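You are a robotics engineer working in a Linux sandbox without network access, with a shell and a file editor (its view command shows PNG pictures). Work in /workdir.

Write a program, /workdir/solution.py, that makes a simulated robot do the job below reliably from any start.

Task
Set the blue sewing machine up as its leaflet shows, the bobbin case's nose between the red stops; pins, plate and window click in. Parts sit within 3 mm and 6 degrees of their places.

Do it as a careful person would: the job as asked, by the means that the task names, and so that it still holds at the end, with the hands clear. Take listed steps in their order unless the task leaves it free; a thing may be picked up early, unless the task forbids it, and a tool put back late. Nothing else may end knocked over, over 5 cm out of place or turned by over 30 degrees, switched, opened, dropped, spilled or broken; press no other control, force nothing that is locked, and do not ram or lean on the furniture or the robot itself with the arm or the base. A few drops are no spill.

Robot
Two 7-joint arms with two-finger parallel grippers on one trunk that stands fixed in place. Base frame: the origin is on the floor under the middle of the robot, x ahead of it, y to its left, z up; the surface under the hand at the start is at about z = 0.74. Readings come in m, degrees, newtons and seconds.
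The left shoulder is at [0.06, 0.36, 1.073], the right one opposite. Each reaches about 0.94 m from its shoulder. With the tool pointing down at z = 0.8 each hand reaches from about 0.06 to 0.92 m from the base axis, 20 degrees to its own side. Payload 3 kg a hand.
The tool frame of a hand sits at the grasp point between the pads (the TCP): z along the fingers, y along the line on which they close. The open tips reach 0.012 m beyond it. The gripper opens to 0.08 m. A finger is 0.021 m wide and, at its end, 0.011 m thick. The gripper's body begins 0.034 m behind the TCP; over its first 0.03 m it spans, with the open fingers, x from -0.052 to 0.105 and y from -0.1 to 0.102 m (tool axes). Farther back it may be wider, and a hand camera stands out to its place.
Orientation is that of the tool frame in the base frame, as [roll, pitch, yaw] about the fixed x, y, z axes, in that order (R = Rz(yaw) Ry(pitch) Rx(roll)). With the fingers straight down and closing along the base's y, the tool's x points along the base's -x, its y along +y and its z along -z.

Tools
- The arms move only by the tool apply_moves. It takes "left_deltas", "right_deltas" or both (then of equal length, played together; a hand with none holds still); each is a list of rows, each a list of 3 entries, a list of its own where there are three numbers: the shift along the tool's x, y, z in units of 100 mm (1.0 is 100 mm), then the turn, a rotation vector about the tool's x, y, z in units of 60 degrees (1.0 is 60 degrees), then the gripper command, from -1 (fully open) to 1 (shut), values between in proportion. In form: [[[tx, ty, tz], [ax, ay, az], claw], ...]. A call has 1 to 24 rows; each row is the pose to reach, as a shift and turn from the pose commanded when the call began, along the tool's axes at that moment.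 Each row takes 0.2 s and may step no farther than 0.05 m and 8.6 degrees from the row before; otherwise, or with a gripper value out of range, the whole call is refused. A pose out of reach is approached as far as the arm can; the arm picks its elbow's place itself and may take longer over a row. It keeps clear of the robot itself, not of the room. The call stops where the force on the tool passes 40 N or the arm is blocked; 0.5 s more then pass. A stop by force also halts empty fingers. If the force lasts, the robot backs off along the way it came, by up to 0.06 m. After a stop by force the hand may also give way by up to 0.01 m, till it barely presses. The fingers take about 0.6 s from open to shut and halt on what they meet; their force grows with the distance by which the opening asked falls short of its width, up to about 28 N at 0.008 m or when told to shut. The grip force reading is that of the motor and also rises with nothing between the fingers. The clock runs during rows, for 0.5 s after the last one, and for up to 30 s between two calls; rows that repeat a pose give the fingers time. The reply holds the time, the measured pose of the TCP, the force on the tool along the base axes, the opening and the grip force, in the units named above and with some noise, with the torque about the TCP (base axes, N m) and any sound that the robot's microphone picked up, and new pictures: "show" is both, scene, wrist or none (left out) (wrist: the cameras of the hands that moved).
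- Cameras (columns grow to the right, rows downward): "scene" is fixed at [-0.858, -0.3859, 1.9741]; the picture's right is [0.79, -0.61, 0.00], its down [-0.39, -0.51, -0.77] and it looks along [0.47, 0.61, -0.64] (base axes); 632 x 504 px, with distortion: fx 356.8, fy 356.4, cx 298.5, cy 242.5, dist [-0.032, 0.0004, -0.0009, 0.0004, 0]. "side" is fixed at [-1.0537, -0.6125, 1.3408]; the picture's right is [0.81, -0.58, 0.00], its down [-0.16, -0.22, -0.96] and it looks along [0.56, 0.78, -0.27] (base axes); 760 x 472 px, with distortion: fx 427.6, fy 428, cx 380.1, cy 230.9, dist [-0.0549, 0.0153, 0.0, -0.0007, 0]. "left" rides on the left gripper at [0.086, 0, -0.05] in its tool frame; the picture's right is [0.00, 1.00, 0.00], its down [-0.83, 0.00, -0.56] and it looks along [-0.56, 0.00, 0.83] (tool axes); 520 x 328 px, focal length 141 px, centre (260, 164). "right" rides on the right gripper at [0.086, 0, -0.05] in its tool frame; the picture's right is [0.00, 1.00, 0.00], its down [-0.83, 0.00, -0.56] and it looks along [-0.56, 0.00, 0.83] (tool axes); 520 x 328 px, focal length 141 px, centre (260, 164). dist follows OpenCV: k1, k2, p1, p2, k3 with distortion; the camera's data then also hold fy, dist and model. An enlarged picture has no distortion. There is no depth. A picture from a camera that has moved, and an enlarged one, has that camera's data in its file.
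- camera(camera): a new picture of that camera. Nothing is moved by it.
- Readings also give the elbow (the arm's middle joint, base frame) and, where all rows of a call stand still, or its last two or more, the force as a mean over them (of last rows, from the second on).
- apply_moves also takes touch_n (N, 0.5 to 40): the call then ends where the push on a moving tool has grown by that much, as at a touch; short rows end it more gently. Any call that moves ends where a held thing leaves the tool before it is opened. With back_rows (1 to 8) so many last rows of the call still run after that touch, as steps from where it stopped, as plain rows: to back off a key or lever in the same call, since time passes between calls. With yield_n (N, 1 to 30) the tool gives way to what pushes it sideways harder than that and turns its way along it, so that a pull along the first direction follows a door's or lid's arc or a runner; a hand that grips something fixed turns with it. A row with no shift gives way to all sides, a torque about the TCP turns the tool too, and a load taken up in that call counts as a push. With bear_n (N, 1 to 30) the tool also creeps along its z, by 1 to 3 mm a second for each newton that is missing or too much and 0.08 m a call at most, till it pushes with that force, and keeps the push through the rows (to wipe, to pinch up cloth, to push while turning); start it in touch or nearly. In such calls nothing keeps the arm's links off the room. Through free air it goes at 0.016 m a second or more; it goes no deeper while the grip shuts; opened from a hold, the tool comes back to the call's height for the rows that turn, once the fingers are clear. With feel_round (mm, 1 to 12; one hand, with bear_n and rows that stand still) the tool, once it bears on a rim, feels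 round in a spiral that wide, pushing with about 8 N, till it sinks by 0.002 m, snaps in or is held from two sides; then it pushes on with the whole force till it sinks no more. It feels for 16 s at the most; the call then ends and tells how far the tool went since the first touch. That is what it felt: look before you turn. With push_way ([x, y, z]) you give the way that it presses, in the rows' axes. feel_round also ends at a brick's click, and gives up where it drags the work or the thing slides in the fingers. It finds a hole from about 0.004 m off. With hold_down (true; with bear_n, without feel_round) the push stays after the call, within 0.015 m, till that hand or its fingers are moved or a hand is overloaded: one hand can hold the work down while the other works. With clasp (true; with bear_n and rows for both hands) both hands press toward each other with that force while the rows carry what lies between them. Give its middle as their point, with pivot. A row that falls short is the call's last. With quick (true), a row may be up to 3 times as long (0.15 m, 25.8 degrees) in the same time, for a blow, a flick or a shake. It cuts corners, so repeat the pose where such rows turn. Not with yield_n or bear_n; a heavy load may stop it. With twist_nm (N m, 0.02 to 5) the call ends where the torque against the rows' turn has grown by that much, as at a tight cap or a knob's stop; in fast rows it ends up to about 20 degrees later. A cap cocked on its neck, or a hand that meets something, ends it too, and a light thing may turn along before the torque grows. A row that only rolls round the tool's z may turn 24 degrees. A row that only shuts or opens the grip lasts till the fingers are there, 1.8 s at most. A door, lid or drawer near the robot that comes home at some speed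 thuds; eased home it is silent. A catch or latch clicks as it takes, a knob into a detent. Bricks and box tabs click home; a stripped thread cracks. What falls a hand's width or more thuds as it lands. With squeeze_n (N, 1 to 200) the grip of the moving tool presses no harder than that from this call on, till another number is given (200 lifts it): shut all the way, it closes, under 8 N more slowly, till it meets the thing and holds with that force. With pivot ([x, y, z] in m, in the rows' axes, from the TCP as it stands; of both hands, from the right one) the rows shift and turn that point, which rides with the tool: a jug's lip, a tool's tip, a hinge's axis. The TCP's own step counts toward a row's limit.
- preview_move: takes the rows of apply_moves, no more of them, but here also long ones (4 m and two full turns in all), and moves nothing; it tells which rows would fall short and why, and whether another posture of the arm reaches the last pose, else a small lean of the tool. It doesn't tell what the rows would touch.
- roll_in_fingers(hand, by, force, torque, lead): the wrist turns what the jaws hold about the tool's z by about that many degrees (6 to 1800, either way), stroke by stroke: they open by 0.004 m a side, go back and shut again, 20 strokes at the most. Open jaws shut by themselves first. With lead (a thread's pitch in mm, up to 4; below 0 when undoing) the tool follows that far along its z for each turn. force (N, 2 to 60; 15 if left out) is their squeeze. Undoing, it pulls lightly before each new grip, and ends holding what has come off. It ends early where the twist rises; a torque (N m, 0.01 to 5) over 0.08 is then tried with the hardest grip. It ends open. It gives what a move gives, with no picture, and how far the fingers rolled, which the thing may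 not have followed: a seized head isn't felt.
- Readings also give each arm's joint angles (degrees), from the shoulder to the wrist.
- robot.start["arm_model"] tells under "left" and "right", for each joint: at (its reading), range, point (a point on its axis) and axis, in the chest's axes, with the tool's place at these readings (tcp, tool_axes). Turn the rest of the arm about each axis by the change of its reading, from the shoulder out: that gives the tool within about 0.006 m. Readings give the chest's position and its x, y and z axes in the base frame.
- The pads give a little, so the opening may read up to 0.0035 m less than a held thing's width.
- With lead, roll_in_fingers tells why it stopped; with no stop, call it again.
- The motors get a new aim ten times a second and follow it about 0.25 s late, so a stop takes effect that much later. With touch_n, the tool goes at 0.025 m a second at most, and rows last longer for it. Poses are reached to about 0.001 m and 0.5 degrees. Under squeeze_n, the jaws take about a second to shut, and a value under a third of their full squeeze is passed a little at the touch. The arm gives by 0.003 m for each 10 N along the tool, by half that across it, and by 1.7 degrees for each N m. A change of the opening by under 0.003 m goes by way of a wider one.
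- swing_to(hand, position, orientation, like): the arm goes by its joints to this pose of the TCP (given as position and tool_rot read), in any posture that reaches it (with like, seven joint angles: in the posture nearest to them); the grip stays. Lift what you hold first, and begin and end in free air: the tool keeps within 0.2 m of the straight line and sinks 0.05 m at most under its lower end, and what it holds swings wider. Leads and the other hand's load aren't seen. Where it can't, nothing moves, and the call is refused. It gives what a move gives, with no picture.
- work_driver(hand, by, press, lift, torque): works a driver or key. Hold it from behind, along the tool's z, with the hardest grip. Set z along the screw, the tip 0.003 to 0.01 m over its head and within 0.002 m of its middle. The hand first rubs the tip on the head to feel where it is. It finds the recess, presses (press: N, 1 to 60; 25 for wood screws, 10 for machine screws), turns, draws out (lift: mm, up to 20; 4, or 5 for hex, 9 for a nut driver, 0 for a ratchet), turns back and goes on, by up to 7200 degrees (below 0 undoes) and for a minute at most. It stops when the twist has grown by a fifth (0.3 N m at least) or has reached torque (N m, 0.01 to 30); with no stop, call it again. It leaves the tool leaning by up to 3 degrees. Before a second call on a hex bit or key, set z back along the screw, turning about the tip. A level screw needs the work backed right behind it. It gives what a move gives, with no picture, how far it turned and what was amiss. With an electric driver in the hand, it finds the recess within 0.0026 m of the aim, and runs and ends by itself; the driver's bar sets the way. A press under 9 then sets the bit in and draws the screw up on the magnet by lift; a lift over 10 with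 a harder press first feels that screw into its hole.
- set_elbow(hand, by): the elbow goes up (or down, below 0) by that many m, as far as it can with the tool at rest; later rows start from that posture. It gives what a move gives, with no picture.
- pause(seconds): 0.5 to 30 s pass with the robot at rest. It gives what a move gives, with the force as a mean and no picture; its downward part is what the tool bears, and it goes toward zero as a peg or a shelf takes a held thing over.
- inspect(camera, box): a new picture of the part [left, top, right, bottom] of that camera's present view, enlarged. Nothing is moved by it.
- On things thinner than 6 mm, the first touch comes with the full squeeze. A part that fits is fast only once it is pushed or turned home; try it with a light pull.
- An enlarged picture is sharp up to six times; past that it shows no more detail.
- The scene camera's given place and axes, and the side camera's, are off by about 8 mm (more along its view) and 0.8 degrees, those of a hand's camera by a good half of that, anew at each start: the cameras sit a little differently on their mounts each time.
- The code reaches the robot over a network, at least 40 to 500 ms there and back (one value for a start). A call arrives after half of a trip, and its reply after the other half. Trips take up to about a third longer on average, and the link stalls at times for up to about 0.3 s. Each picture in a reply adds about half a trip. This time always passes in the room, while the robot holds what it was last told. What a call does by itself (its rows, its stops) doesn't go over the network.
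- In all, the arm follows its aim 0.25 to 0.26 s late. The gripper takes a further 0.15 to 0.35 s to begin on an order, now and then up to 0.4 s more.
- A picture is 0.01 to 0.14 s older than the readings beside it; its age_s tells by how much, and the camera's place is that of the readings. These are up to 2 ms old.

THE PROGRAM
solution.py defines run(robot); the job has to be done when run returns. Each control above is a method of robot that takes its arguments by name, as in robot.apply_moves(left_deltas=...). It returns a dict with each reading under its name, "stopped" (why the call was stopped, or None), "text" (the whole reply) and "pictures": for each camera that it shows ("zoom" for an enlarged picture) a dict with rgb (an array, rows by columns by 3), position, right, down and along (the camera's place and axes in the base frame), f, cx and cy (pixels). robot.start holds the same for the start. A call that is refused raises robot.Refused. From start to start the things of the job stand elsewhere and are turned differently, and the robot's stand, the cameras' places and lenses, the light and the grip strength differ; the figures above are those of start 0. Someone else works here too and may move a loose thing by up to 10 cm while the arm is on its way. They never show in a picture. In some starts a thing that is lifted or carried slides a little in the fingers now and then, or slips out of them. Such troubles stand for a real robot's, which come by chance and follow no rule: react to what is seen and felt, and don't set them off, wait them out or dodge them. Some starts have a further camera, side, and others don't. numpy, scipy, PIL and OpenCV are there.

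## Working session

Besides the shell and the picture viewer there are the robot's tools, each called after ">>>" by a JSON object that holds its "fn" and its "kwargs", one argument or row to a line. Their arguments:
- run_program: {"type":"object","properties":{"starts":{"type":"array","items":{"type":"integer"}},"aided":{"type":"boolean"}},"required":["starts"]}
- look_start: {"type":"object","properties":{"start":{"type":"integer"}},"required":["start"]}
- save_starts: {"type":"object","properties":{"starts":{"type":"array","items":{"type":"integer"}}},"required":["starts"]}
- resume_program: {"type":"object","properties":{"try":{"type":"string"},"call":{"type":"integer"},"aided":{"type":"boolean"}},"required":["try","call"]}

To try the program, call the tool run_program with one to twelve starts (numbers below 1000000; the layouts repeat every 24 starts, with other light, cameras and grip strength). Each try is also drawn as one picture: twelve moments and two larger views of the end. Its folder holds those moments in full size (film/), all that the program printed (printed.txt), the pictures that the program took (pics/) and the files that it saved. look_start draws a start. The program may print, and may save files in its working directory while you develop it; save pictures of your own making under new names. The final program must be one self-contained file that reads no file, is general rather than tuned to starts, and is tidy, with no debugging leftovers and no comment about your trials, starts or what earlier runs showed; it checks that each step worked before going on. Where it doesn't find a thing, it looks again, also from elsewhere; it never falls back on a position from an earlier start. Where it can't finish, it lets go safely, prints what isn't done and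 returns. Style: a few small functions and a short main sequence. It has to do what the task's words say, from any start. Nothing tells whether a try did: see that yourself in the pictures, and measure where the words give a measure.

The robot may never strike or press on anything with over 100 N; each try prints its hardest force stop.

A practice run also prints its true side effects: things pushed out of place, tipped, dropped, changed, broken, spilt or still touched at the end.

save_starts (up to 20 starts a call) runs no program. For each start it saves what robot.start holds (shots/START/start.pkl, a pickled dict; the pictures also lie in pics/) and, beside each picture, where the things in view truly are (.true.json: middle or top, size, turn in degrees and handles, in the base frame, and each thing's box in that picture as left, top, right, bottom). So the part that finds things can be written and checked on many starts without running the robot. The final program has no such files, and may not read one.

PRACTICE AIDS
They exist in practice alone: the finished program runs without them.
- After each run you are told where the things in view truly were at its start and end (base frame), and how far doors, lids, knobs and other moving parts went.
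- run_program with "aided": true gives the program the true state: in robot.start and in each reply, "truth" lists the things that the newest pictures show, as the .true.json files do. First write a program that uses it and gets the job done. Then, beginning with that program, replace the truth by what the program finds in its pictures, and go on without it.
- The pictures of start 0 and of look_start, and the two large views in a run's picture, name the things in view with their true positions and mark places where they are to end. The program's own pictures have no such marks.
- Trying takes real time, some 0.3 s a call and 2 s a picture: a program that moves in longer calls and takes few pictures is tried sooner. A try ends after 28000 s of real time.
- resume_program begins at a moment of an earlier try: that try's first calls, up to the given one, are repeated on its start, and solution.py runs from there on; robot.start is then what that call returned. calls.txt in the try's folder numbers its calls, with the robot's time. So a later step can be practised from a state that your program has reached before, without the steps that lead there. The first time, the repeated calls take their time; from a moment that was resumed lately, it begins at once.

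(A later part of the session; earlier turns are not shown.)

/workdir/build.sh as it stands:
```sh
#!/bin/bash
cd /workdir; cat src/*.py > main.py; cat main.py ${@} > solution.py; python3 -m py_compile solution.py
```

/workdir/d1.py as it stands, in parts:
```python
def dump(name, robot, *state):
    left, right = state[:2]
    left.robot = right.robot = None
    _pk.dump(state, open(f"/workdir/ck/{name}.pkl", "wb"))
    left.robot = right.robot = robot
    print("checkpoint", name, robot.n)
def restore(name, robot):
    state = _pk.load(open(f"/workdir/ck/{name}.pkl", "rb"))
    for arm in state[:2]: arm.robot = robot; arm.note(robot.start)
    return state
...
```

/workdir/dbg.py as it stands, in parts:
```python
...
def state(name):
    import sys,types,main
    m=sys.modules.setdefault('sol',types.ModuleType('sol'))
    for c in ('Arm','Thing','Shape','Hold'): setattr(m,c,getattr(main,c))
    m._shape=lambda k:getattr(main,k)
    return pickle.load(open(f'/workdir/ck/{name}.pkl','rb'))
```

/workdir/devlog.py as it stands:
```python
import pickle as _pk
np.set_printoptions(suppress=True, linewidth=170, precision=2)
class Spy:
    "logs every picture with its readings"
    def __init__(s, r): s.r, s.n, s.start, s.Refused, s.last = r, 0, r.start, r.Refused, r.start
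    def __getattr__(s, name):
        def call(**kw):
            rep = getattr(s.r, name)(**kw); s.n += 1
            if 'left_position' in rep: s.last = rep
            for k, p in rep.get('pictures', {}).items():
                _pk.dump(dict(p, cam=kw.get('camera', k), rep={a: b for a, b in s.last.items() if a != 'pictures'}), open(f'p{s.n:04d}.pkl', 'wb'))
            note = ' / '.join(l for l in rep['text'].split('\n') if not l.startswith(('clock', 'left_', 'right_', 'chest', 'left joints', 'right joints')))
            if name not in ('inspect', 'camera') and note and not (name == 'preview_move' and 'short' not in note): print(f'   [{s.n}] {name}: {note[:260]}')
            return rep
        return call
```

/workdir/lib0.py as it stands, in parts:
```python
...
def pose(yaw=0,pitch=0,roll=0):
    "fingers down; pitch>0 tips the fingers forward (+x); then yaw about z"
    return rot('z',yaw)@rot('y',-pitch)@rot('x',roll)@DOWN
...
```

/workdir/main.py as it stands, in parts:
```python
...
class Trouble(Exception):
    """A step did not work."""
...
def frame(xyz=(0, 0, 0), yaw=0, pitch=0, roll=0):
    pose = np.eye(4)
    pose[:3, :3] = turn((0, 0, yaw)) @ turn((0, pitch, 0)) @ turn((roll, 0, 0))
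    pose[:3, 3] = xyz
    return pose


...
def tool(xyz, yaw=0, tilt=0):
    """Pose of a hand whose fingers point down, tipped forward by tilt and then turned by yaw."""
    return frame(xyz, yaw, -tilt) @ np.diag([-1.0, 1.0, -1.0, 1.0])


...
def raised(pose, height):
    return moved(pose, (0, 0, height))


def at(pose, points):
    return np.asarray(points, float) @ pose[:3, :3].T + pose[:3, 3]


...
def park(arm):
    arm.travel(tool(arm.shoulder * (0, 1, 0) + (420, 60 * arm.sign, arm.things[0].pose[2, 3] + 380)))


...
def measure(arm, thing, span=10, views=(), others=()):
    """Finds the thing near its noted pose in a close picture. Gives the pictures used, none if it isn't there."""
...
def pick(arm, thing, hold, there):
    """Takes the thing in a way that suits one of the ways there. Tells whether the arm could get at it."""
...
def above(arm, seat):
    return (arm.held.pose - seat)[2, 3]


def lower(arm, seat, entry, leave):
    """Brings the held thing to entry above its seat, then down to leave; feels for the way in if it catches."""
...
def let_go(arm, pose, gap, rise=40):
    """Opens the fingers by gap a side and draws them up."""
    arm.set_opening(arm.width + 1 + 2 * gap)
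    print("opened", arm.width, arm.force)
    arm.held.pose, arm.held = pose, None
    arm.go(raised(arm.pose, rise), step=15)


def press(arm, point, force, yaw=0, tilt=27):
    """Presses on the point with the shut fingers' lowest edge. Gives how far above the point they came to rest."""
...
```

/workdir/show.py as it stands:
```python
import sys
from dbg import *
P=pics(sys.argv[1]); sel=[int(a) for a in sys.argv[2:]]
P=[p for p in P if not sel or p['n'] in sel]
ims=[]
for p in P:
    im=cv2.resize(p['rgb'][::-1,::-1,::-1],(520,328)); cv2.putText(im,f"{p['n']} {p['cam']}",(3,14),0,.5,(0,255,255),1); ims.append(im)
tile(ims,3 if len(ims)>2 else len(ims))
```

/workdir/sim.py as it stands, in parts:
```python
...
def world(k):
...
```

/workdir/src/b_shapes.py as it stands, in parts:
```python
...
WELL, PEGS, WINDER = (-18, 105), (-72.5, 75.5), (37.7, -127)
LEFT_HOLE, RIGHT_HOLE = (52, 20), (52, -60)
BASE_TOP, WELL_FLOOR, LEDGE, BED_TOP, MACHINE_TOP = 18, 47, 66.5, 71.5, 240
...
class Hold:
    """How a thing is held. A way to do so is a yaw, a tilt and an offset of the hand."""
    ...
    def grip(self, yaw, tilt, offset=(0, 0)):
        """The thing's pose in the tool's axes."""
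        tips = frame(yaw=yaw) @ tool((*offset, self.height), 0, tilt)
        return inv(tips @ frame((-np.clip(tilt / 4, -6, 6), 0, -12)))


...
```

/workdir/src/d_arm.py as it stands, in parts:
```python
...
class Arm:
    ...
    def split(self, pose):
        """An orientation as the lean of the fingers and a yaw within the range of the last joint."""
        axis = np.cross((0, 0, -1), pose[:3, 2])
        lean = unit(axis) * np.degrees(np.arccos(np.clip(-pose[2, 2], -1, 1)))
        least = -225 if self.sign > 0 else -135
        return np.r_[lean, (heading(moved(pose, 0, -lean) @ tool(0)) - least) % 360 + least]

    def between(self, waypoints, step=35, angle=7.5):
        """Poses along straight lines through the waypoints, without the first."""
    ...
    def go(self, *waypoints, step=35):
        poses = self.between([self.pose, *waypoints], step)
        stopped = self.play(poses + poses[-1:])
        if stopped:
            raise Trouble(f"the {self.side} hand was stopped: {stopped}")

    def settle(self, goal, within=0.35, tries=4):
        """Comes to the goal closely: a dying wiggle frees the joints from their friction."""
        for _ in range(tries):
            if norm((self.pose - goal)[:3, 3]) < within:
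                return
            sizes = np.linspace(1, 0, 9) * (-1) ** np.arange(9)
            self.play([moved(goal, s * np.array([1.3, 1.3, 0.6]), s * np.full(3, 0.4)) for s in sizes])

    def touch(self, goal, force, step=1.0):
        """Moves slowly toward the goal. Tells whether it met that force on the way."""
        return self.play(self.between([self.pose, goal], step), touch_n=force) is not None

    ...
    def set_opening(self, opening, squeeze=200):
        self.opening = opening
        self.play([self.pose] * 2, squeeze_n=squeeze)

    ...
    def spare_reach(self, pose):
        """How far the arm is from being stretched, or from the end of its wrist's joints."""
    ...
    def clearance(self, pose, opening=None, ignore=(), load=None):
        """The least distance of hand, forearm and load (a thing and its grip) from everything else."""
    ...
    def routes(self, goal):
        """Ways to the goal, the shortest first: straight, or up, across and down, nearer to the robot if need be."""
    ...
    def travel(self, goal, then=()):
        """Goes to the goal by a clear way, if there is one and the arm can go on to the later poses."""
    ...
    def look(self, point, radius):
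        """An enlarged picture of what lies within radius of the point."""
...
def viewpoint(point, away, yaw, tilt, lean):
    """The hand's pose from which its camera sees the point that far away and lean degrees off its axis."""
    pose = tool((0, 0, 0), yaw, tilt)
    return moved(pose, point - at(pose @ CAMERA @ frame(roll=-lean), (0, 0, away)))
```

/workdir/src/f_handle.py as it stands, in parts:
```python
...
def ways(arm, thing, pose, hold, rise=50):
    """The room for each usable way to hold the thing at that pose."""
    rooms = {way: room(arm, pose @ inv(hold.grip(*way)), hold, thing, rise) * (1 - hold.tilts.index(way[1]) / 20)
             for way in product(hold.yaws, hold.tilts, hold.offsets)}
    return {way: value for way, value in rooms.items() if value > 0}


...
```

View /workdir/v/a.png

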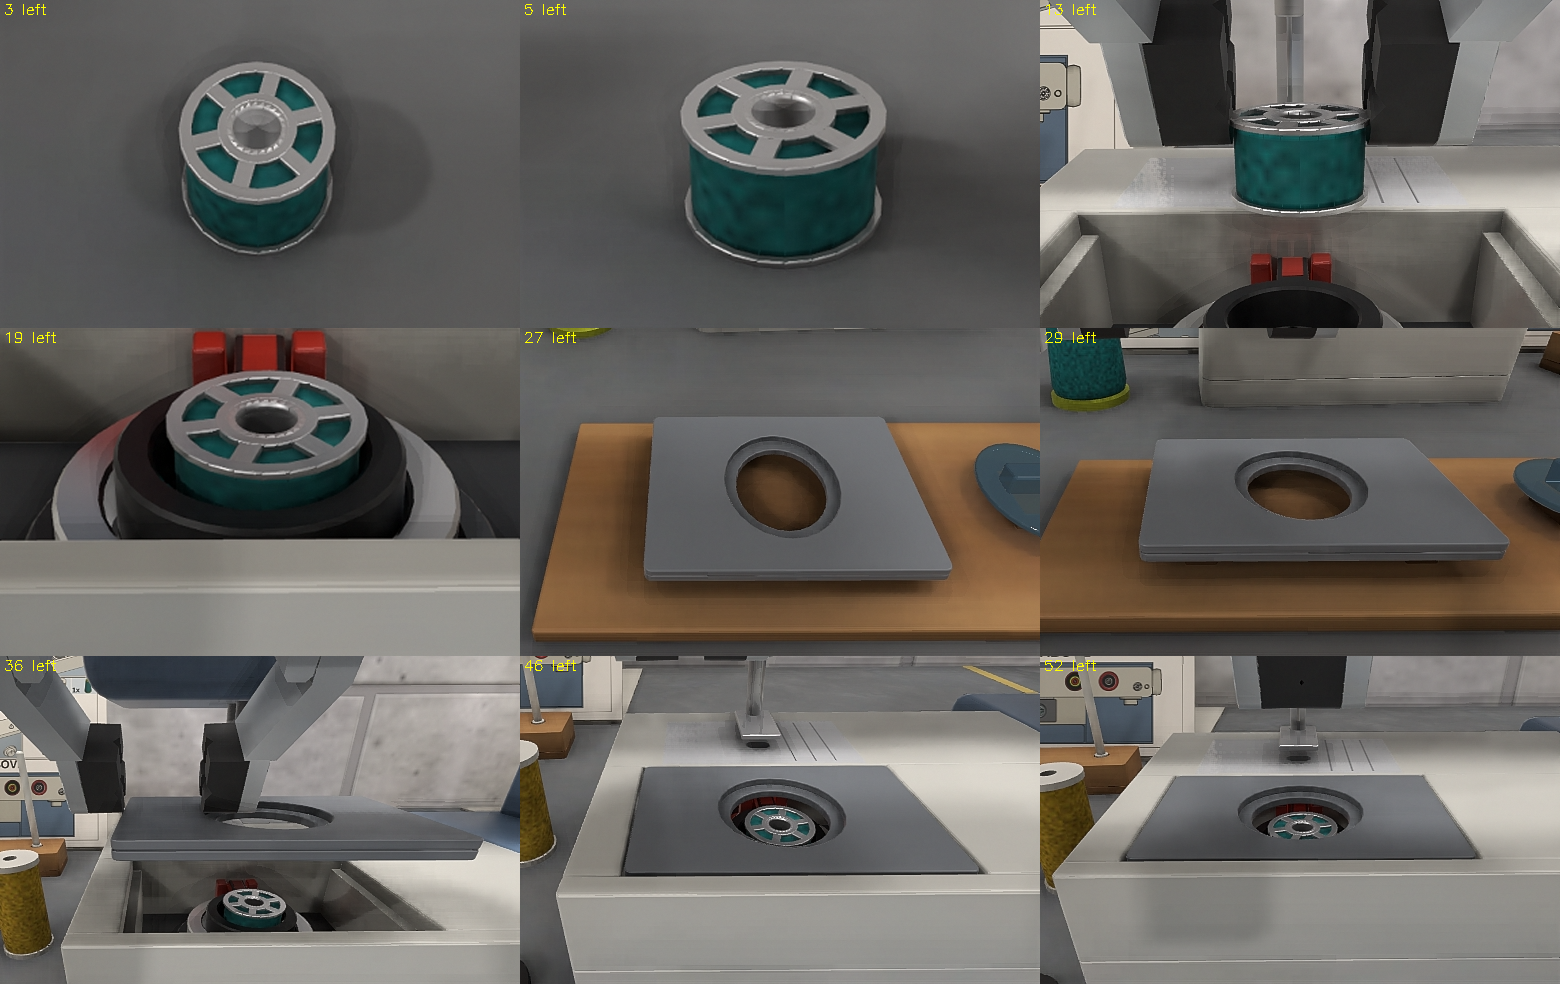

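```bash
cd /workdir && cat > t11.py <<'E'
from sim import *
for k in (0,1,14,23,6):
    l,r,T=world(k); a=T['attachment']; M=T['machine'].pose
    for n in ('hook','case','wound','plate','window'): T[n].pose=None
    print(k,'well reach',[round(l.spare_reach(M@frame((*WELL,WELL_FLOOR+z))@inv(Hold(42,6.5,(27,)).grip(0,27,o)))) for z,o in((9,(0,0)),(40,(0,0)),(40,(0,28)))])
    for lean in (8,10,12):
        seat=M@frame((*PEGS,BASE_TOP),0,-lean); res=[]
        h=Hold(42.3,44,(0,))
        for yaw,tilt,off in product((90,270),(-30,-20,-10,0,10,20,30),range(-60,61,10)):
            hand=seat@inv(h.grip(yaw,tilt,(off,0)))
            c=min(l.clearance(raised(hand,z),44,[a]) for z in (14,22,30)); s=l.spare_reach(raised(hand,20))
            res.append((round(min(c,s),1),round(s),yaw,tilt,off))
        res.sort(reverse=True); print('  ',lean,[tuple(map(float,x)) for x in res[:4]])
E
python3 t11.py
```

```text
0 well reach [121, 125, 136]
   8 [(4.1, 88.0, 270.0, 0.0, 30.0), (4.1, 81.0, 270.0, 0.0, 40.0), (4.1, 74.0, 270.0, 0.0, 50.0), (4.1, 66.0, 270.0, 0.0, 60.0)]
   10 [(8.0, 94.0, 270.0, 0.0, 30.0), (8.0, 87.0, 270.0, 0.0, 40.0), (8.0, 79.0, 270.0, 0.0, 50.0), (8.0, 72.0, 270.0, 0.0, 60.0)]
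   12 [(10.1, 92.0, 270.0, 0.0, 40.0), (10.1, 85.0, 270.0, 0.0, 50.0), (10.1, 77.0, 270.0, 0.0, 60.0), (9.9, 100.0, 270.0, 0.0, 30.0)]
1 well reach [51, 55, 75]
   8 [(4.1, 13.0, 270.0, 0.0, 30.0), (4.1, 5.0, 270.0, 0.0, 40.0), (3.6, 42.0, 270.0, 20.0, 50.0), (3.6, 35.0, 270.0, 20.0, 60.0)]
   10 [(8.0, 18.0, 270.0, 0.0, 30.0), (8.0, 10.0, 270.0, 0.0, 40.0), (7.6, 35.0, 270.0, 10.0, 40.0), (7.6, 27.0, 270.0, 10.0, 50.0)]
   12 [(10.1, 15.0, 270.0, 0.0, 40.0), (9.9, 23.0, 270.0, 0.0, 30.0), (8.7, 39.0, 270.0, 10.0, 40.0), (8.7, 32.0, 270.0, 10.0, 50.0)]
14 well reach [51, 55, 73]
   8 [(4.1, 18.0, 270.0, 0.0, 30.0), (4.1, 10.0, 270.0, 0.0, 40.0), (3.6, 45.0, 270.0, 20.0, 50.0), (3.6, 38.0, 270.0, 20.0, 60.0)]
   10 [(8.0, 23.0, 270.0, 0.0, 30.0), (8.0, 16.0, 270.0, 0.0, 40.0), (8.0, 9.0, 270.0, 0.0, 50.0), (7.6, 38.0, 270.0, 10.0, 40.0)]
   12 [(10.1, 22.0, 270.0, 0.0, 40.0), (10.1, 14.0, 270.0, 0.0, 50.0), (9.9, 29.0, 270.0, 0.0, 30.0), (8.7, 44.0, 270.0, 10.0, 40.0)]
23 well reach [44, 48, 65]
   8 [(4.1, 16.0, 270.0, 0.0, 30.0), (4.1, 9.0, 270.0, 0.0, 40.0), (3.6, 40.0, 270.0, 20.0, 50.0), (3.6, 34.0, 270.0, 20.0, 60.0)]
   10 [(8.0, 22.0, 270.0, 0.0, 30.0), (8.0, 16.0, 270.0, 0.0, 40.0), (8.0, 9.0, 270.0, 0.0, 50.0), (7.6, 36.0, 270.0, 10.0, 40.0)]
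   12 [(10.1, 22.0, 270.0, 0.0, 40.0), (10.1, 15.0, 270.0, 0.0, 50.0), (9.9, 28.0, 270.0, 0.0, 30.0), (8.7, 41.0, 270.0, 10.0, 40.0)]
6 well reach [73, 77, 92]
   8 [(4.1, 48.0, 270.0, 0.0, 30.0), (4.1, 42.0, 270.0, 0.0, 40.0), (4.1, 35.0, 270.0, 0.0, 50.0), (4.1, 29.0, 270.0, 0.0, 60.0)]
   10 [(8.0, 54.0, 270.0, 0.0, 30.0), (8.0, 48.0, 270.0, 0.0, 40.0), (8.0, 42.0, 270.0, 0.0, 50.0), (8.0, 35.0, 270.0, 0.0, 60.0)]
   12 [(10.1, 54.0, 270.0, 0.0, 40.0), (10.1, 48.0, 270.0, 0.0, 50.0), (10.1, 42.0, 270.0, 0.0, 60.0), (9.9, 61.0, 270.0, 0.0, 30.0)]
```

```bash
cd /workdir && cat > d2.py <<'E'
def peek(arm, thing, others=()):
    arm.travel(viewpoint(thing.pose[:3, 3], 220, 0, 10, -25))
    p = thing.pose; measure(arm, thing, 6, (), others); thing.pose = p
def run(robot):
    robot = Spy(robot)
    left, right, T = restore('s0_wound', robot)
    M = T['machine'].pose
    seat = M @ frame((*WELL, LEDGE))
    pick(left, T['plate'], Hold(26, 3.5, (27,), (0, 180), ((0, 28), (0, -28)), 3), {(0, 27, (0, 28)): 12, (0, 27, (0, -28)): 12})
    lower(left, seat, 8, 4.5)
    let_go(left, seat, 2)
    left.look(seat[:3, 3], 45)
    for f in (2, 6, 12): press(left, at(seat, (-20, 0, 5)), f)
    peek(left, T['plate'])
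    dump('s0_plate', robot, left, right, T)
    seat = raised(seat, 2.5)
    pick(left, T['window'], Hold(22, 5.5, (27,), (0, 180)), {(0, 27, (0, 0)): 12})
    lower(left, seat, 6, 0)
    print(left.touch(raised(left.pose, -6), 12), above(left, seat), left.force)
    let_go(left, seat, 4)
    peek(left, T['window'])
    press(left, at(seat, (0, 0, 10)), 10)
    dump('s0_window', robot, left, right, T)
    seat = M @ frame((*PEGS, BASE_TOP), 0, -10)
    pick(left, T['attachment'], Hold(42.3, 44, (0, 10), (90, 270), ((30, 0), (40, 0))), {(270, 10, (40, 0)): 12, (270, 0, (30, 0)): 12})
    left.travel(tool((540, 50, 1150), -90, 0))
    print(right.travel(tool((560, -130, 980), 70, 65)))
    right.look(T['attachment'].pose[:3, 3], 80)
    park(right)
    dump('s0_att_held', robot, left, right, T)
    lower(left, seat, 16, 5)
    let_go(left, M @ frame((*PEGS, BASE_TOP)), 12, 25)
    peek(left, T['attachment'])
    press(left, at(T['attachment'].pose, (0, 0, 52)), 6)
    dump('s0_att', robot, left, right, T)
E
./build.sh devlog.py d1.py d2.py
```

```text
(no output)
```

>>> {"fn": "resume_program", "kwargs": {
  "try": "016_start0",
  "call": 128
}}

```text
start 0: the program ran to its end; ended at 340 s after 98 calls; force stops 0; side effects: none; picture: runs/017_start0/film.png
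truly, at the start (base frame, m): rotary hook middle [0.564, 0.068, 0.746], turned -2.0 degrees; bobbin case middle [0.568, 0.171, 0.746], turned 163.0 degrees; wound bobbin middle [0.561, 0.228, 0.746], turned -105.0 degrees; bare bobbin middle [0.564, 0.324, 0.746], turned -115.0 degrees; flat-bed attachment middle [0.812, 0.263, 0.766], turned 92.0 degrees; spool felt middle [0.69, 0.18, 0.755], turned -90.0 degrees; spool felt middle [0.69, 0.11, 0.755], turned -90.0 degrees; sewing cone middle [0.804, 0.398, 0.788], turned 13.0 degrees; thread spool middle [0.712, 0.015, 0.768], turned 77.0 degrees; spool holder middle [0.63, 0.004, 0.746], turned -112.0 degrees; hook plate middle [0.69, 0.315, 0.755], turned -90.0 degrees; bobbin window middle [0.69, 0.235, 0.758], turned -90.0 degrees; spool pin middle [0.837, 0.102, 0.793], turned -86.0 degrees; spool pin middle [0.84, 0.047, 0.793], turned -86.0 degrees; blue sewing machine stitch dial middle [0.665, -0.312, 0.875], turned to 0.0 degrees (shut 0.0, open 240.0); blue sewing machine handwheel middle [0.708, -0.374, 0.925], turned to 0.0 degrees (shut 0.0, open 360.0)
truly, at the end (base frame, m): wound bobbin middle [0.64, -0.095, 0.8], turned -133.0 degrees; flat-bed attachment middle [0.585, -0.125, 0.786], turned 90.0 degrees; spool felt middle [0.69, 0.18, 0.755], turned -90.0 degrees; spool felt middle [0.69, 0.11, 0.755], turned -90.0 degrees; sewing cone middle [0.804, 0.398, 0.788], turned 13.0 degrees; thread spool middle [0.712, 0.015, 0.768], turned 77.0 degrees; spool holder middle [0.63, 0.004, 0.746], turned -112.0 degrees; hook plate middle [0.64, -0.095, 0.81], turned -90.0 degrees; bobbin window middle [0.64, -0.095, 0.815], turned -90.0 degrees; spool pin middle [0.837, 0.102, 0.793], turned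 -86.0 degrees; spool pin middle [0.84, 0.047, 0.793], turned -86.0 degrees; blue sewing machine middle [0.658, -0.199, 0.869], turned -90.0 degrees; blue sewing machine stitch dial middle [0.665, -0.312, 0.875], turned to 0.0 degrees (shut 0.0, open 240.0); blue sewing machine handwheel middle [0.708, -0.374, 0.925], turned to -0.0 degrees (shut 0.0, open 360.0); spool pin block middle [0.839, 0.074, 0.751], turned -86.0 degrees; small parts board middle [0.69, 0.225, 0.746], turned -90.0 degrees
truly, parts that move: blue sewing machine stitch dial turns from 0 (shut) to 240 (open) degrees: 0 at the start, 0 to 0 on the way, 0 at the end; blue sewing machine handwheel turns from 0 (shut) to 360 (open) degrees: 0 at the start, 0 to 0 on the way, -0 at the end
he tool got
press True [0.23 0.   0.42] [ 0.1 -0.2  0.6]
   [35] apply_moves: stopped in row 16 (left hand): the force on the tool changed by as much as was asked; the commanded pose now lies on the row's line, as far along as the tool got
press True [ 0.03 -0.7   0.32] [-1.2 -0.8  1. ]
measure plate [640.71 -95.32 806.72] [ 0.75 -0.4   0.  ] -1.7 0.72
checkpoint s0_plate 37
way (0, 27, (0, 0)) (0, 27, (0, 0))
measure window [689.73 234.85 753.22] [ 0.14 -0.32  0.  ] 0.1 0.82
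measure window [689.74 234.84 753.3 ] [ 0.01 -0.    0.08] -0.0 0.81
at grasp [ 0.16 -0.34  0.28]
width 20.6 force [-0.02  0.12  0.11]
entry [-0.02  0.34  5.88]
   [55] apply_moves: heard: snap / stopped in row 7 (left hand): the force on the tool changed by as much as was asked; the commanded pose now lies on the row's line, as far along as the tool got
touch True [-0.42 -0.06  0.48] [ 0.6 -0.1 -0.7]
   [56] apply_moves: stopped in row 7 (left hand): the force on the tool changed by as much as was asked; the commanded pose now lies on the row's line, as far along as the tool got
True 0.4817734625912635 [-0.3 -0.1 -0.2]
opened 29.7 [-0.56  0.28  0.34]
measure window [641.12 -95.21 809.22] [ 1.15 -0.3   0.  ] 0.8 0.67
   [61] apply_moves: stopped in row 14 (left hand): the force on the tool changed by as much as was asked; the commanded pose now lies on the row's line, as far along as the tool got
press True [0.03 0.11 0.72] [-0.3 -0.1  0.7]
checkpoint s0_window 62
way (270, 10, (40, 0)) (270, 10, (40, 0))
measure attachment [812.02 262.26 740.22] [1.52 0.   0.  ] 2.6 0.74
measure attachment [812.07 261.3  739.16] [ 0.05 -0.96 -1.07] 2.4 0.7
at grasp [-0.06  0.14 -0.11]
width 42.0 force [ 0.   -0.02  0.1 ]
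True
checkpoint s0_att_held 79
entry [-0.04 -0.3  16.11]
   [87] apply_moves: stopped in row 8 (left hand): the force on the tool changed by as much as was asked; the commanded pose now lies on the row's line, as far along as the tool got
touch True [-0.24 -0.8  11.71] [ 0.  -1.2  0.1]
   [88] apply_moves: the left tool went since the first touch: [-0.0025, -0.0001, -0.0013]
felt [-2.74 -1.    5.21] [ 0.06 -0.67  5.66]
opened 66.19999999999999 [-0.33 -0.06  0.39]
measure attachment [ 585.22 -123.74  758.22] [-0.23  0.64  0.  ] -0.3 0.72
   [97] apply_moves: stopped in row 10 (left hand): the force on the tool changed by as much as was asked; the commanded pose now lies on the row's line, as far along as the tool got
press True [-0.15  0.58  1.62] [ 0.1 -0.2  0.3]
checkpoint s0_att 98
```

```bash
cd /workdir && head -22 runs/017_start0/printed.txt | cut -c1-200; python3 show.py runs/017_start0 19 60 65 67 77 84 92 93 94 95 58 59 78 83 76 18 20;  ls runs/017_start0/*.pkl | xargs -n1 basename | tr '\n' ' '
```

```text
way (0, 27, (0, 28)) (0, 27, (0, 28))
measure plate [689.9  315.03 753.22] [-0.07 -0.01  0.  ] -0.1 0.97
measure plate [689.92 314.95 753.25] [ 0.02 -0.08  0.03] -0.1 0.82
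at grasp [-0.15 -0.25  0.34]
width 22.3 force [-0.11 -0.2   0.41]
entry [ 0.27 -0.34  8.53]
   [18] apply_moves: stopped in row 6 (left hand): the force on the tool changed by as much as was asked; the commanded pose now lies on the row's line, as far along as the tool got
touch True [-0.13 -0.34  4.93] [-0.1 -0.2  1.3]
opened 27.2 [0.22 0.02 0.27]
   [25] apply_moves: heard: snap / stopped in row 10 (left hand): the force on the tool changed by as much as was asked; the commanded pose now lies on the row's line, as far along as the tool got
press True [ 0.03 -0.7   0.42] [ 1.4  0.1 -0.2]
   [30] apply_moves: stopped in row 12 (left hand): the force on the tool changed by as much as was asked; the commanded pose now lies on the row's line, as far along as the tool got
press True [0.23 0.   0.42] [ 0.1 -0.2  0.6]
   [35] apply_moves: stopped in row 16 (left hand): the force on the tool changed by as much as was asked; the commanded pose now lies on the row's line, as far along as the tool got
press True [ 0.03 -0.7   0.32] [-1.2 -0.8  1. ]
measure plate [640.71 -95.32 806.72] [ 0.75 -0.4   0.  ] -1.7 0.72
checkpoint s0_plate 37
way (0, 27, (0, 0)) (0, 27, (0, 0))
measure window [689.73 234.85 753.22] [ 0.14 -0.32  0.  ] 0.1 0.82
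measure window [689.74 234.84 753.3 ] [ 0.01 -0.    0.08] -0.0 0.81
at grasp [ 0.16 -0.34  0.28]
width 20.6 force [-0.02  0.12  0.11]
p0003.pkl p0005.pkl p0012.pkl p0021.pkl p0037.pkl p0040.pkl p0042.pkl p0049.pkl p0059.pkl p0065.pkl p0067.pkl p0077.pkl p0082.pkl p0093.pkl 
```

View /workdir/v/a.png

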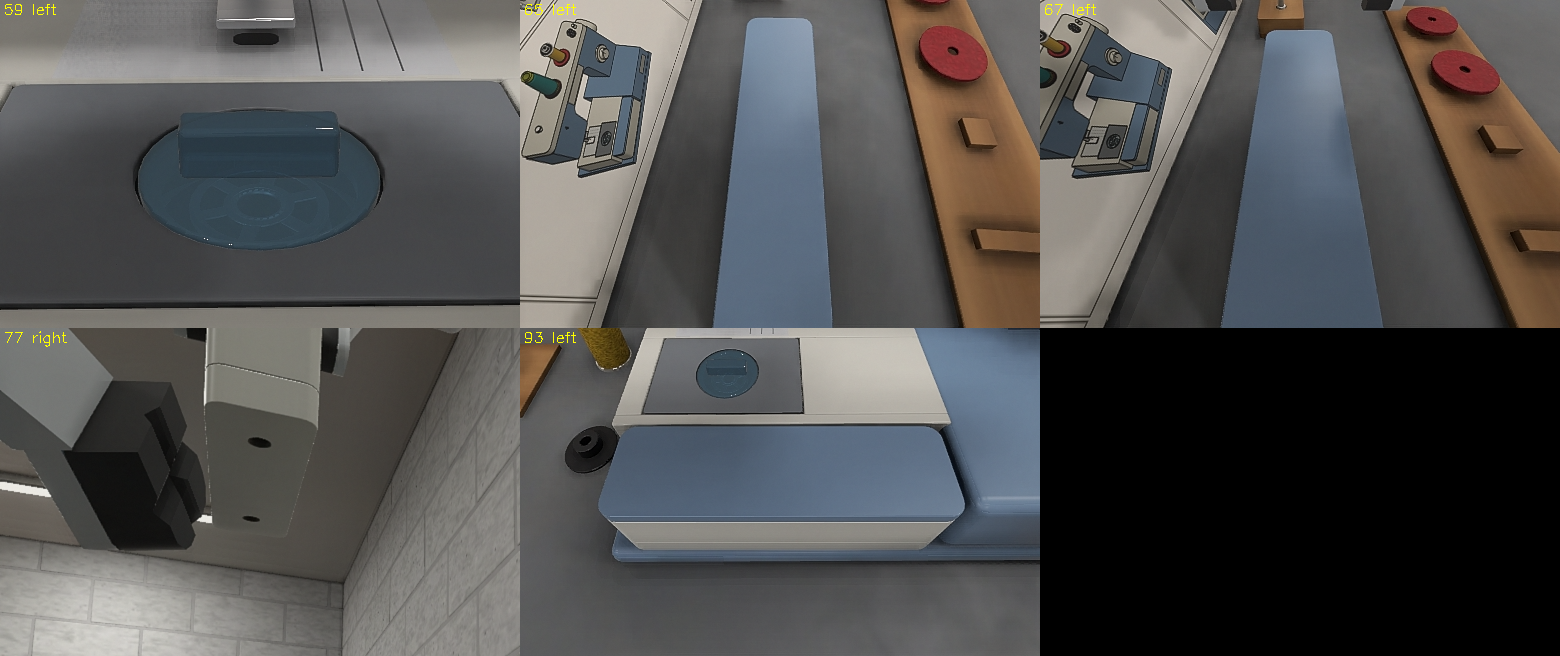

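```bash
cd /workdir && cat >> src/f_handle.py <<'E'
def hand_over(giver, taker, hold, grip):
    """Passes the held thing to the other hand, in the air in front of the robot."""
    thing = giver.held
    meeting = tool((500, 0, giver.things[0].pose[2, 3] + 330), -90 * taker.sign, 45)
    taker.opening = hold.width + 20
    if not (giver.travel(meeting @ grip @ inv(giver.grip)) and taker.travel(meeting @ frame((0, 0, -90)))):
        raise Trouble("no way to the meeting")
    giver.settle(meeting @ grip @ inv(giver.grip), 0.7, 1)
    taker.look(at(thing.pose, (0, 0, 47)), 60)
    hand = thing.pose @ inv(grip)
    taker.go(hand @ frame((0, 0, -25)))
    print("handover touch", taker.touch(hand, 4, 3))
    taker.settle(hand, 0.7, 1)
    print((taker.pose - hand)[:3, 3])
    giver.look(at(thing.pose, (0, 0, 47)), 60)
    taker.set_opening(0)
    print("width", taker.width, taker.force)
    taker.held, taker.grip, giver.held = thing, inv(taker.pose) @ thing.pose, None
    taker.grip[1, 3] = grip[1, 3]
    giver.set_opening(hold.width + 20)
    giver.go(giver.pose @ frame((0, 0, -70)))


E
cat > d2.py <<'E'
def peek(arm, thing, others=()):
    arm.travel(viewpoint(thing.pose[:3, 3], 220, 0, 10, -25))
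    p = thing.pose; measure(arm, thing, 6, (), others); thing.pose = p
def run(robot):
    robot = Spy(robot)
    left, right, T = restore('s0_att', robot)
    M = T['machine'].pose
    top, low = Hold(6, 82, (27, 15, 40), gap=8), Hold(6, 26, (65,), offsets=((6, 0),))
    for name, hole in (('pin0', LEFT_HOLE), ('pin1', RIGHT_HOLE)):
        pin = T[name]
        seat = M @ frame((*hole, MACHINE_TOP - 14))
        there = ways(right, pin, seat, low, 35); print({k[0]: round(v) for k, v in there.items()})
        way = max(there, key=there.get)
        pick(left, pin, top, {((way[0] + 180) % 360, t, (0, 0)): 12 for t in top.tilts})
        hand_over(left, right, low, low.grip(*way))
        left.travel(viewpoint(at(pin.pose, (0, 0, 40)), 170, 0, 30, 0)); left.look(at(pin.pose, (0, 0, 47)), 55)
        park(left)
        dump('s0_held' + name, robot, left, right, T)
        lower(right, seat, 17, 0)
        print(right.touch(raised(right.pose, -8), 15), above(right, seat), right.force)
        let_go(right, seat, 6, 80)
        right.travel(viewpoint(at(seat, (0, 0, 50)), 170, 0, 10, 0)); right.look(at(seat, (0, 0, 50)), 55)
        dump('s0_' + name, robot, left, right, T)
E
./build.sh devlog.py d1.py d2.py
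```

```text
(no output)
```

>>> {"fn": "resume_program", "kwargs": {
  "try": "017_start0",
  "call": 226
}}

```text
start 0: the program crashed; ended at 426 s after 53 calls; force stops 0; side effects: sm pin1 is still touched; picture: runs/018_start0/film.png
truly, at the start (base frame, m): rotary hook middle [0.564, 0.068, 0.746], turned -2.0 degrees; bobbin case middle [0.568, 0.171, 0.746], turned 163.0 degrees; wound bobbin middle [0.561, 0.228, 0.746], turned -105.0 degrees; bare bobbin middle [0.564, 0.324, 0.746], turned -115.0 degrees; flat-bed attachment middle [0.812, 0.263, 0.766], turned 92.0 degrees; spool felt middle [0.69, 0.18, 0.755], turned -90.0 degrees; spool felt middle [0.69, 0.11, 0.755], turned -90.0 degrees; sewing cone middle [0.804, 0.398, 0.788], turned 13.0 degrees; thread spool middle [0.712, 0.015, 0.768], turned 77.0 degrees; spool holder middle [0.63, 0.004, 0.746], turned -112.0 degrees; hook plate middle [0.69, 0.315, 0.755], turned -90.0 degrees; bobbin window middle [0.69, 0.235, 0.758], turned -90.0 degrees; spool pin middle [0.837, 0.102, 0.793], turned -86.0 degrees; spool pin middle [0.84, 0.047, 0.793], turned -86.0 degrees; blue sewing machine stitch dial middle [0.665, -0.312, 0.875], turned to 0.0 degrees (shut 0.0, open 240.0); blue sewing machine handwheel middle [0.708, -0.374, 0.925], turned to 0.0 degrees (shut 0.0, open 360.0)
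truly, at the end (base frame, m): wound bobbin middle [0.64, -0.095, 0.8], turned -133.0 degrees; flat-bed attachment middle [0.585, -0.125, 0.786], turned 90.0 degrees; spool felt middle [0.69, 0.18, 0.755], turned -90.0 degrees; spool felt middle [0.69, 0.11, 0.755], turned -90.0 degrees; sewing cone middle [0.804, 0.398, 0.788], turned 13.0 degrees; thread spool middle [0.712, 0.015, 0.768], turned 77.0 degrees; spool holder middle [0.63, 0.004, 0.746], turned -112.0 degrees; hook plate middle [0.64, -0.095, 0.81], turned -90.0 degrees; bobbin window middle [0.64, -0.095, 0.815], turned -90.0 degrees; spool pin middle [0.71, -0.181, 1.011], turned 61.0 degrees; spool pin middle [0.84, 0.046, 0.833], turned -86.0 degrees; spool pin block middle [0.839, 0.074, 0.751], turned -86.0 degrees; leaflet middle [0.984, 0.2, 0.873], turned -90.0 degrees; blue sewing machine handwheel middle [0.708, -0.374, 0.925], turned to 0.0 degrees (shut 0.0, open 360.0); blue sewing machine stitch dial middle [0.665, -0.312, 0.875], turned to 0.0 degrees (shut 0.0, open 240.0); small parts board middle [0.69, 0.225, 0.746], turned -90.0 degrees
truly, parts that move: blue sewing machine stitch dial turns from 0 (shut) to 240 (open) degrees: 0 at the start, 0 to 0 on the way, 0 at the end; blue sewing machine handwheel turns from 0 (shut) to 360 (open) degrees: 0 at the start, 0 to 0 on the way, 0 at the end
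315: 2, 330: 2, 345: 1}
way (0, 27, (0, 0)) (150, 27, (0, 0))
measure pin0 [837.77 101.67 746.22] [ 0.32 -0.12  0.  ] -146.1 0.86
measure pin0 [836.22 101.46 749.57] [-1.56 -0.21  3.35] -146.1 0.89
at grasp [0.59 0.44 0.22]
width 4.8999999999999995 force [0.02 0.03 0.17]
handover touch False
[0.31 0.23 0.1 ]
width 4.8 [-0.29  0.18  0.18]
   [24] preview_move: left hand would fall short: row 2, 3 (row 2: the arm would meet the other arm; short by 0.012 m and 12.0 degrees; no clear posture reaches the last pose from here)
   [25] preview_move: left hand would fall short: row 3, 4, 5 (row 3: the arm would meet the other arm; short by 0.012 m and 12.0 degrees; no clear posture reaches the last pose from here)
   [26] preview_move: left hand would fall short: row 3, 4, 5 (row 3: the arm would meet the other arm; short by 0.012 m and 12.0 degrees; no clear posture reaches the last pose from here)
checkpoint s0_heldpin0 29
entry [-0.26 -0.05 17.16]
   [37] apply_moves: stopped in row 3 (right hand): the force on the tool changed by as much as was asked; the commanded pose now lies on the row's line, as far along as the tool got
touch True [-0.26 -0.05 17.26] [0.3 0.5 2. ]
   [38] apply_moves: the right tool went since the first touch: [0.0027, -0.0017, -0.0133] / stopped in row 3 (right hand): it sank and bears again, or is held from two sides; the commanded pose is now the measured one
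felt [ 2.14 -1.85  3.66] [0.06 0.14 6.02]
   [39] apply_moves: stopped in row 9 (right hand): the force on the tool changed by as much as was asked; the commanded pose now lies on the row's line, as far along as the tool got
True 1.267387084715324 [-0.5 -0.9  1.5]
opened 17.8 [0.13 0.07 2.67]
checkpoint s0_pin0 44
{45: 0, 315: 2, 330: 1}
way (330, 27, (0, 0)) (135, 27, (0, 0))
measure pin1 [841.49  46.27 746.22] [ 0.32 -0.65  0.  ] -161.1 0.87
measure pin1 [841.84  45.81 746.29] [ 0.35 -0.46  0.07] -161.1 0.9
at grasp [-0.04  0.15 -0.01]
width 4.7 force [-0.03  0.24  0.2 ]
Traceback (most recent call last):
  File "solution.py", line 863, in run
    hand_over(left, right, low, low.grip(*way))
    ~~~~~~~~~^^^^^^^^^^^^^^^^^^^^^^^^^^^^^^^^^^
  File "solution.py", line 777, in hand_over
    raise Trouble("no way to the meeting")
<run_path>.Trouble: no way to the meeting
```

```bash
cd /workdir && python3 show.py runs/018_start0; tail -5 runs/018_start0/calls.txt | cut -c1-200
```

```text
275 420.5 s inspect
276 421.8 s apply_moves
277 423.7 s apply_moves
278 425.1 s apply_moves
279 426.3 s apply_moves
```

View /workdir/v/a.png

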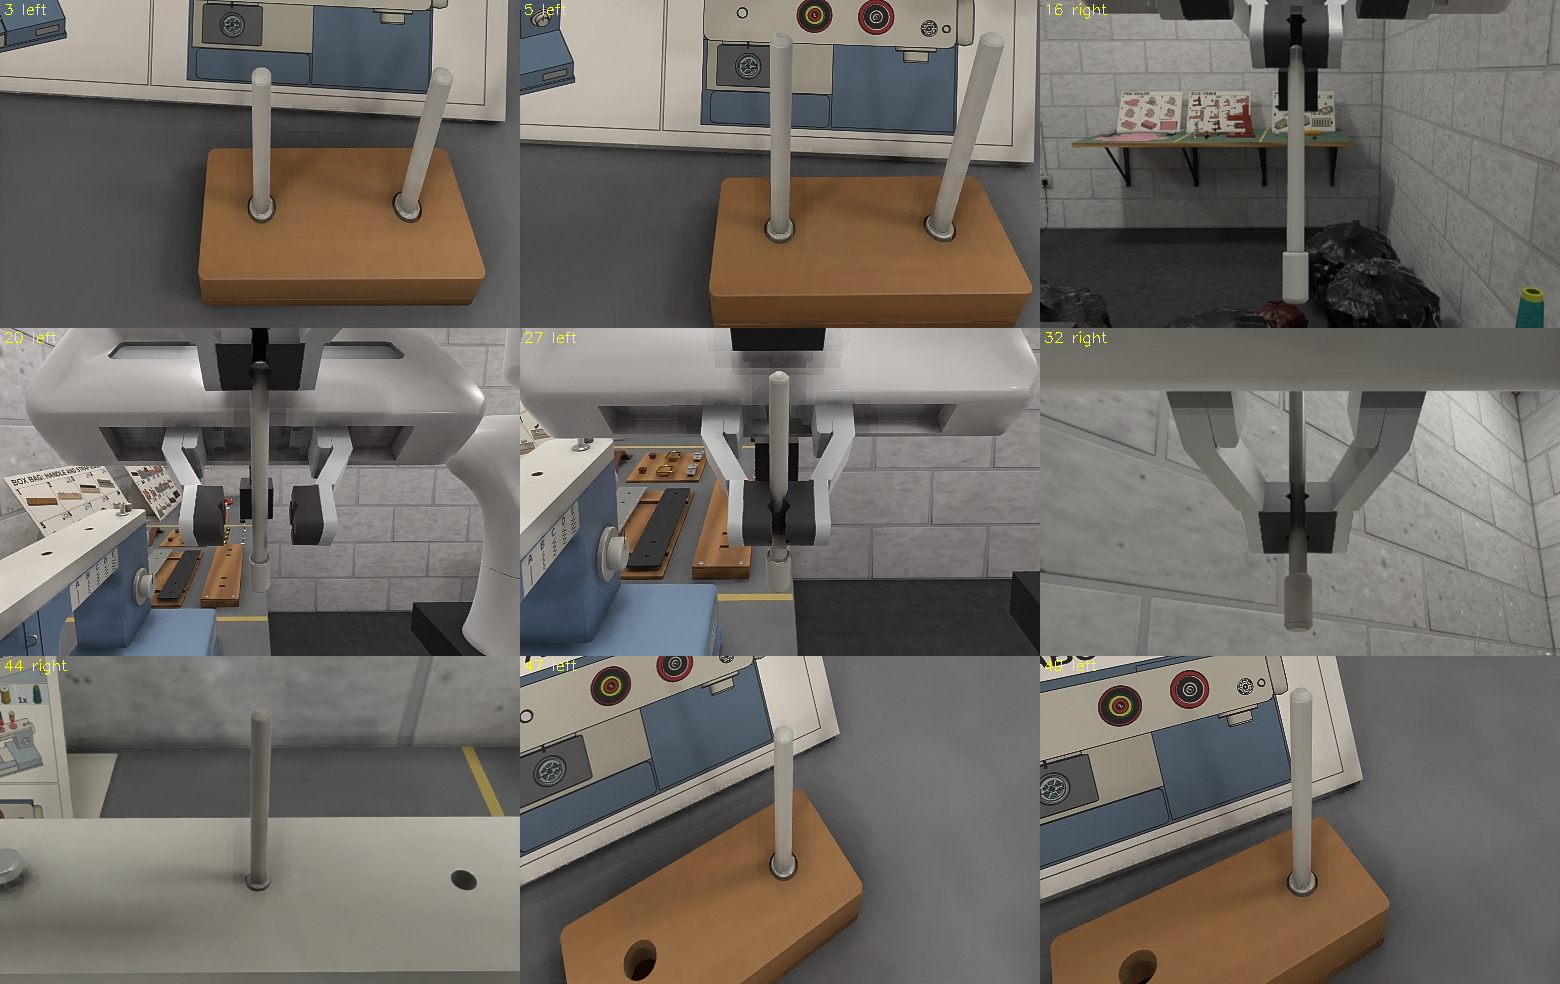

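```bash
cd /workdir && cat > t11.py <<'E'
from sim import *
left,right,T=state('s0_pin0')
pin=T['pin1']; top, low = Hold(6, 82, (27, 15, 40), gap=8), Hold(6, 26, (65,), offsets=((6, 0),))
pin.pose=frame((841.84,45.81,746.3),-161.1)
left.held,left.grip=pin,top.grip(135,27); left.pose=raised(pin.pose@inv(left.grip),40); left.width=5
meeting = tool((500, 0, 1070), 90, 45)
goal=meeting@low.grip(315,65)@inv(left.grip)
print(left.split(left.pose),left.split(goal),left.clearance(left.pose),left.clearance(goal),left.spare_reach(left.pose),left.spare_reach(goal))
for route in left.routes(goal)[:40:3]:
    P=left.between([left.pose,*route],20,12)
    print([p[:3,3].round().tolist() for p in route][:2],round(min(left.spare_reach(p) for p in P)),[round(left.clearance(p)) for p in P][:16])
E
python3 t11.py
cat > d2.py <<'E'
def run(robot):
    robot = Spy(robot)
    left, right, T = restore('s0_pin0', robot)
    pin = T['pin0']; top = at(pin.pose, (0, 0, 92))
    right.opening = 0
    hand = tool(top, 0, 10) @ frame((0, 0, -12))
    right.travel(raised(hand, 30)); right.touch(raised(hand, 8), 3, 4)
    for f in (2, 8, 15, 25):
        print(f, right.touch(raised(hand, -12), f), (right.pose - hand)[:3, 3], right.force)
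    right.go(raised(right.pose, 30))
    for y in (0, 70):
        right.travel(viewpoint(at(pin.pose, (0, 0, 50)), 140, y, 30, 0)); right.look(at(pin.pose, (0, 0, 50)), 55)
E
./build.sh devlog.py d1.py d2.py
```

```text
[-11.88 -24.25  -0.   -26.1 ] [-47.  -0.  -0. -90.] 11.833597856654803 177.834840099854 39.9109522066567 182.02692706266137
[[500.0, 28.0, 1122.0]] 54 [6, 0, -6, -7, 3, 14, 32, 49, 49, 50, 56, 58, 65, 75, 87, 99]
[[842.0, 46.0, 940.0], [500.0, 28.0, 1122.0]] 41 [12, 12, 13, 8, 8, 18, 29, 40, 52, 54, 57, 58, 55, 56, 62, 71]
[[842.0, 46.0, 882.0], [777.0, 72.0, 882.0]] 40 [12, 11, 10, 8, 12, 13, 16, 19, 27, 45, 63, 81, 86, 93, 102, 112]
[[777.0, 72.0, 882.0], [444.0, 70.0, 1122.0]] 57 [11, 10, 8, 12, 13, 16, 19, 27, 45, 63, 81, 86, 93, 102, 112, 121]
[[777.0, 72.0, 1040.0], [444.0, 70.0, 1122.0]] 49 [11, 11, 10, 11, 20, 34, 50, 67, 84, 92, 99, 98, 98, 96, 95, 97]
[[703.0, 102.0, 940.0], [380.0, 118.0, 1122.0]] 57 [11, 9, 8, 9, 15, 21, 28, 34, 41, 55, 75, 97, 119, 129, 139, 152]
[[842.0, 46.0, 882.0], [703.0, 102.0, 882.0]] 40 [12, 11, 9, 8, 14, 20, 27, 30, 29, 41, 52, 64, 79, 95, 113, 131]
[[703.0, 102.0, 882.0], [380.0, 118.0, 1122.0]] 59 [11, 9, 8, 14, 20, 27, 30, 29, 41, 52, 64, 79, 95, 113, 131, 149]
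[[777.0, 72.0, 1180.0], [444.0, 70.0, 1180.0]] 45 [11, 11, 11, 11, 18, 35, 53, 72, 90, 107, 106, 110, 116, 125, 136, 149]
[[703.0, 102.0, 1180.0], [380.0, 118.0, 1180.0]] 50 [11, 11, 10, 10, 21, 35, 51, 68, 85, 103, 111, 115, 122, 131, 142, 154]
[[842.0, 46.0, 1180.0], [703.0, 102.0, 1180.0]] -4 [12, 12, 13, 19, 28, 44, 63, 82, 90, 95, 95, 96, 101, 110, 121, 135]
```

>>> {"fn": "resume_program", "kwargs": {
  "try": "018_start0",
  "call": 270
}}

```text
start 0: the program ran to its end; ended at 433 s after 14 calls; force stops 0; side effects: none; picture: runs/019_start0/film.png
truly, at the start (base frame, m): rotary hook middle [0.564, 0.068, 0.746], turned -2.0 degrees; bobbin case middle [0.568, 0.171, 0.746], turned 163.0 degrees; wound bobbin middle [0.561, 0.228, 0.746], turned -105.0 degrees; bare bobbin middle [0.564, 0.324, 0.746], turned -115.0 degrees; flat-bed attachment middle [0.812, 0.263, 0.766], turned 92.0 degrees; spool felt middle [0.69, 0.18, 0.755], turned -90.0 degrees; spool felt middle [0.69, 0.11, 0.755], turned -90.0 degrees; sewing cone middle [0.804, 0.398, 0.788], turned 13.0 degrees; thread spool middle [0.712, 0.015, 0.768], turned 77.0 degrees; spool holder middle [0.63, 0.004, 0.746], turned -112.0 degrees; hook plate middle [0.69, 0.315, 0.755], turned -90.0 degrees; bobbin window middle [0.69, 0.235, 0.758], turned -90.0 degrees; spool pin middle [0.837, 0.102, 0.793], turned -86.0 degrees; spool pin middle [0.84, 0.047, 0.793], turned -86.0 degrees; blue sewing machine stitch dial middle [0.665, -0.312, 0.875], turned to 0.0 degrees (shut 0.0, open 240.0); blue sewing machine handwheel middle [0.708, -0.374, 0.925], turned to 0.0 degrees (shut 0.0, open 360.0)
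truly, at the end (base frame, m): bare bobbin middle [0.564, 0.324, 0.746], turned -115.0 degrees; flat-bed attachment middle [0.585, -0.125, 0.786], turned 90.0 degrees; spool felt middle [0.69, 0.18, 0.755], turned -90.0 degrees; spool felt middle [0.69, 0.11, 0.755], turned -90.0 degrees; sewing cone middle [0.804, 0.398, 0.788], turned 13.0 degrees; thread spool middle [0.712, 0.015, 0.768], turned 77.0 degrees; spool holder middle [0.63, 0.004, 0.746], turned -112.0 degrees; hook plate middle [0.64, -0.095, 0.81], turned -90.0 degrees; bobbin window middle [0.64, -0.095, 0.815], turned -90.0 degrees; spool pin middle [0.71, -0.18, 1.009], turned 61.0 degrees; spool pin middle [0.841, 0.047, 0.793], turned -86.0 degrees; blue sewing machine handwheel middle [0.708, -0.374, 0.925], turned to 0.0 degrees (shut 0.0, open 360.0); blue sewing machine stitch dial middle [0.665, -0.312, 0.875], turned to 0.0 degrees (shut 0.0, open 240.0); blue sewing machine middle [0.658, -0.199, 0.869], turned -90.0 degrees
truly, parts that move: blue sewing machine stitch dial turns from 0 (shut) to 240 (open) degrees: 0 at the start, 0 to 0 on the way, 0 at the end; blue sewing machine handwheel turns from 0 (shut) to 360 (open) degrees: 0 at the start, 0 to 0 on the way, 0 at the end
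   [4] apply_moves: stopped in row 10 (right hand): the force on the tool changed by as much as was asked; the commanded pose now lies on the row's line, as far along as the tool got
2 True [-0.13  0.36  0.66] [0.1 0.  0.1]
   [5] apply_moves: heard: snap / stopped in row 9 (right hand): the force on the tool changed by as much as was asked; the commanded pose now lies on the row's line, as far along as the tool got
8 True [ 0.27 -0.14 -1.84] [-0.2  0.   1.2]
   [6] apply_moves: stopped in row 11 (right hand): the force on the tool changed by as much as was asked; the commanded pose now lies on the row's line, as far along as the tool got
15 True [ 0.47 -0.94 -1.94] [ 0.4 -0.4  2.3]
25 False [-0.53  0.66 -2.44] [-0.6  0.5 18.1]
```

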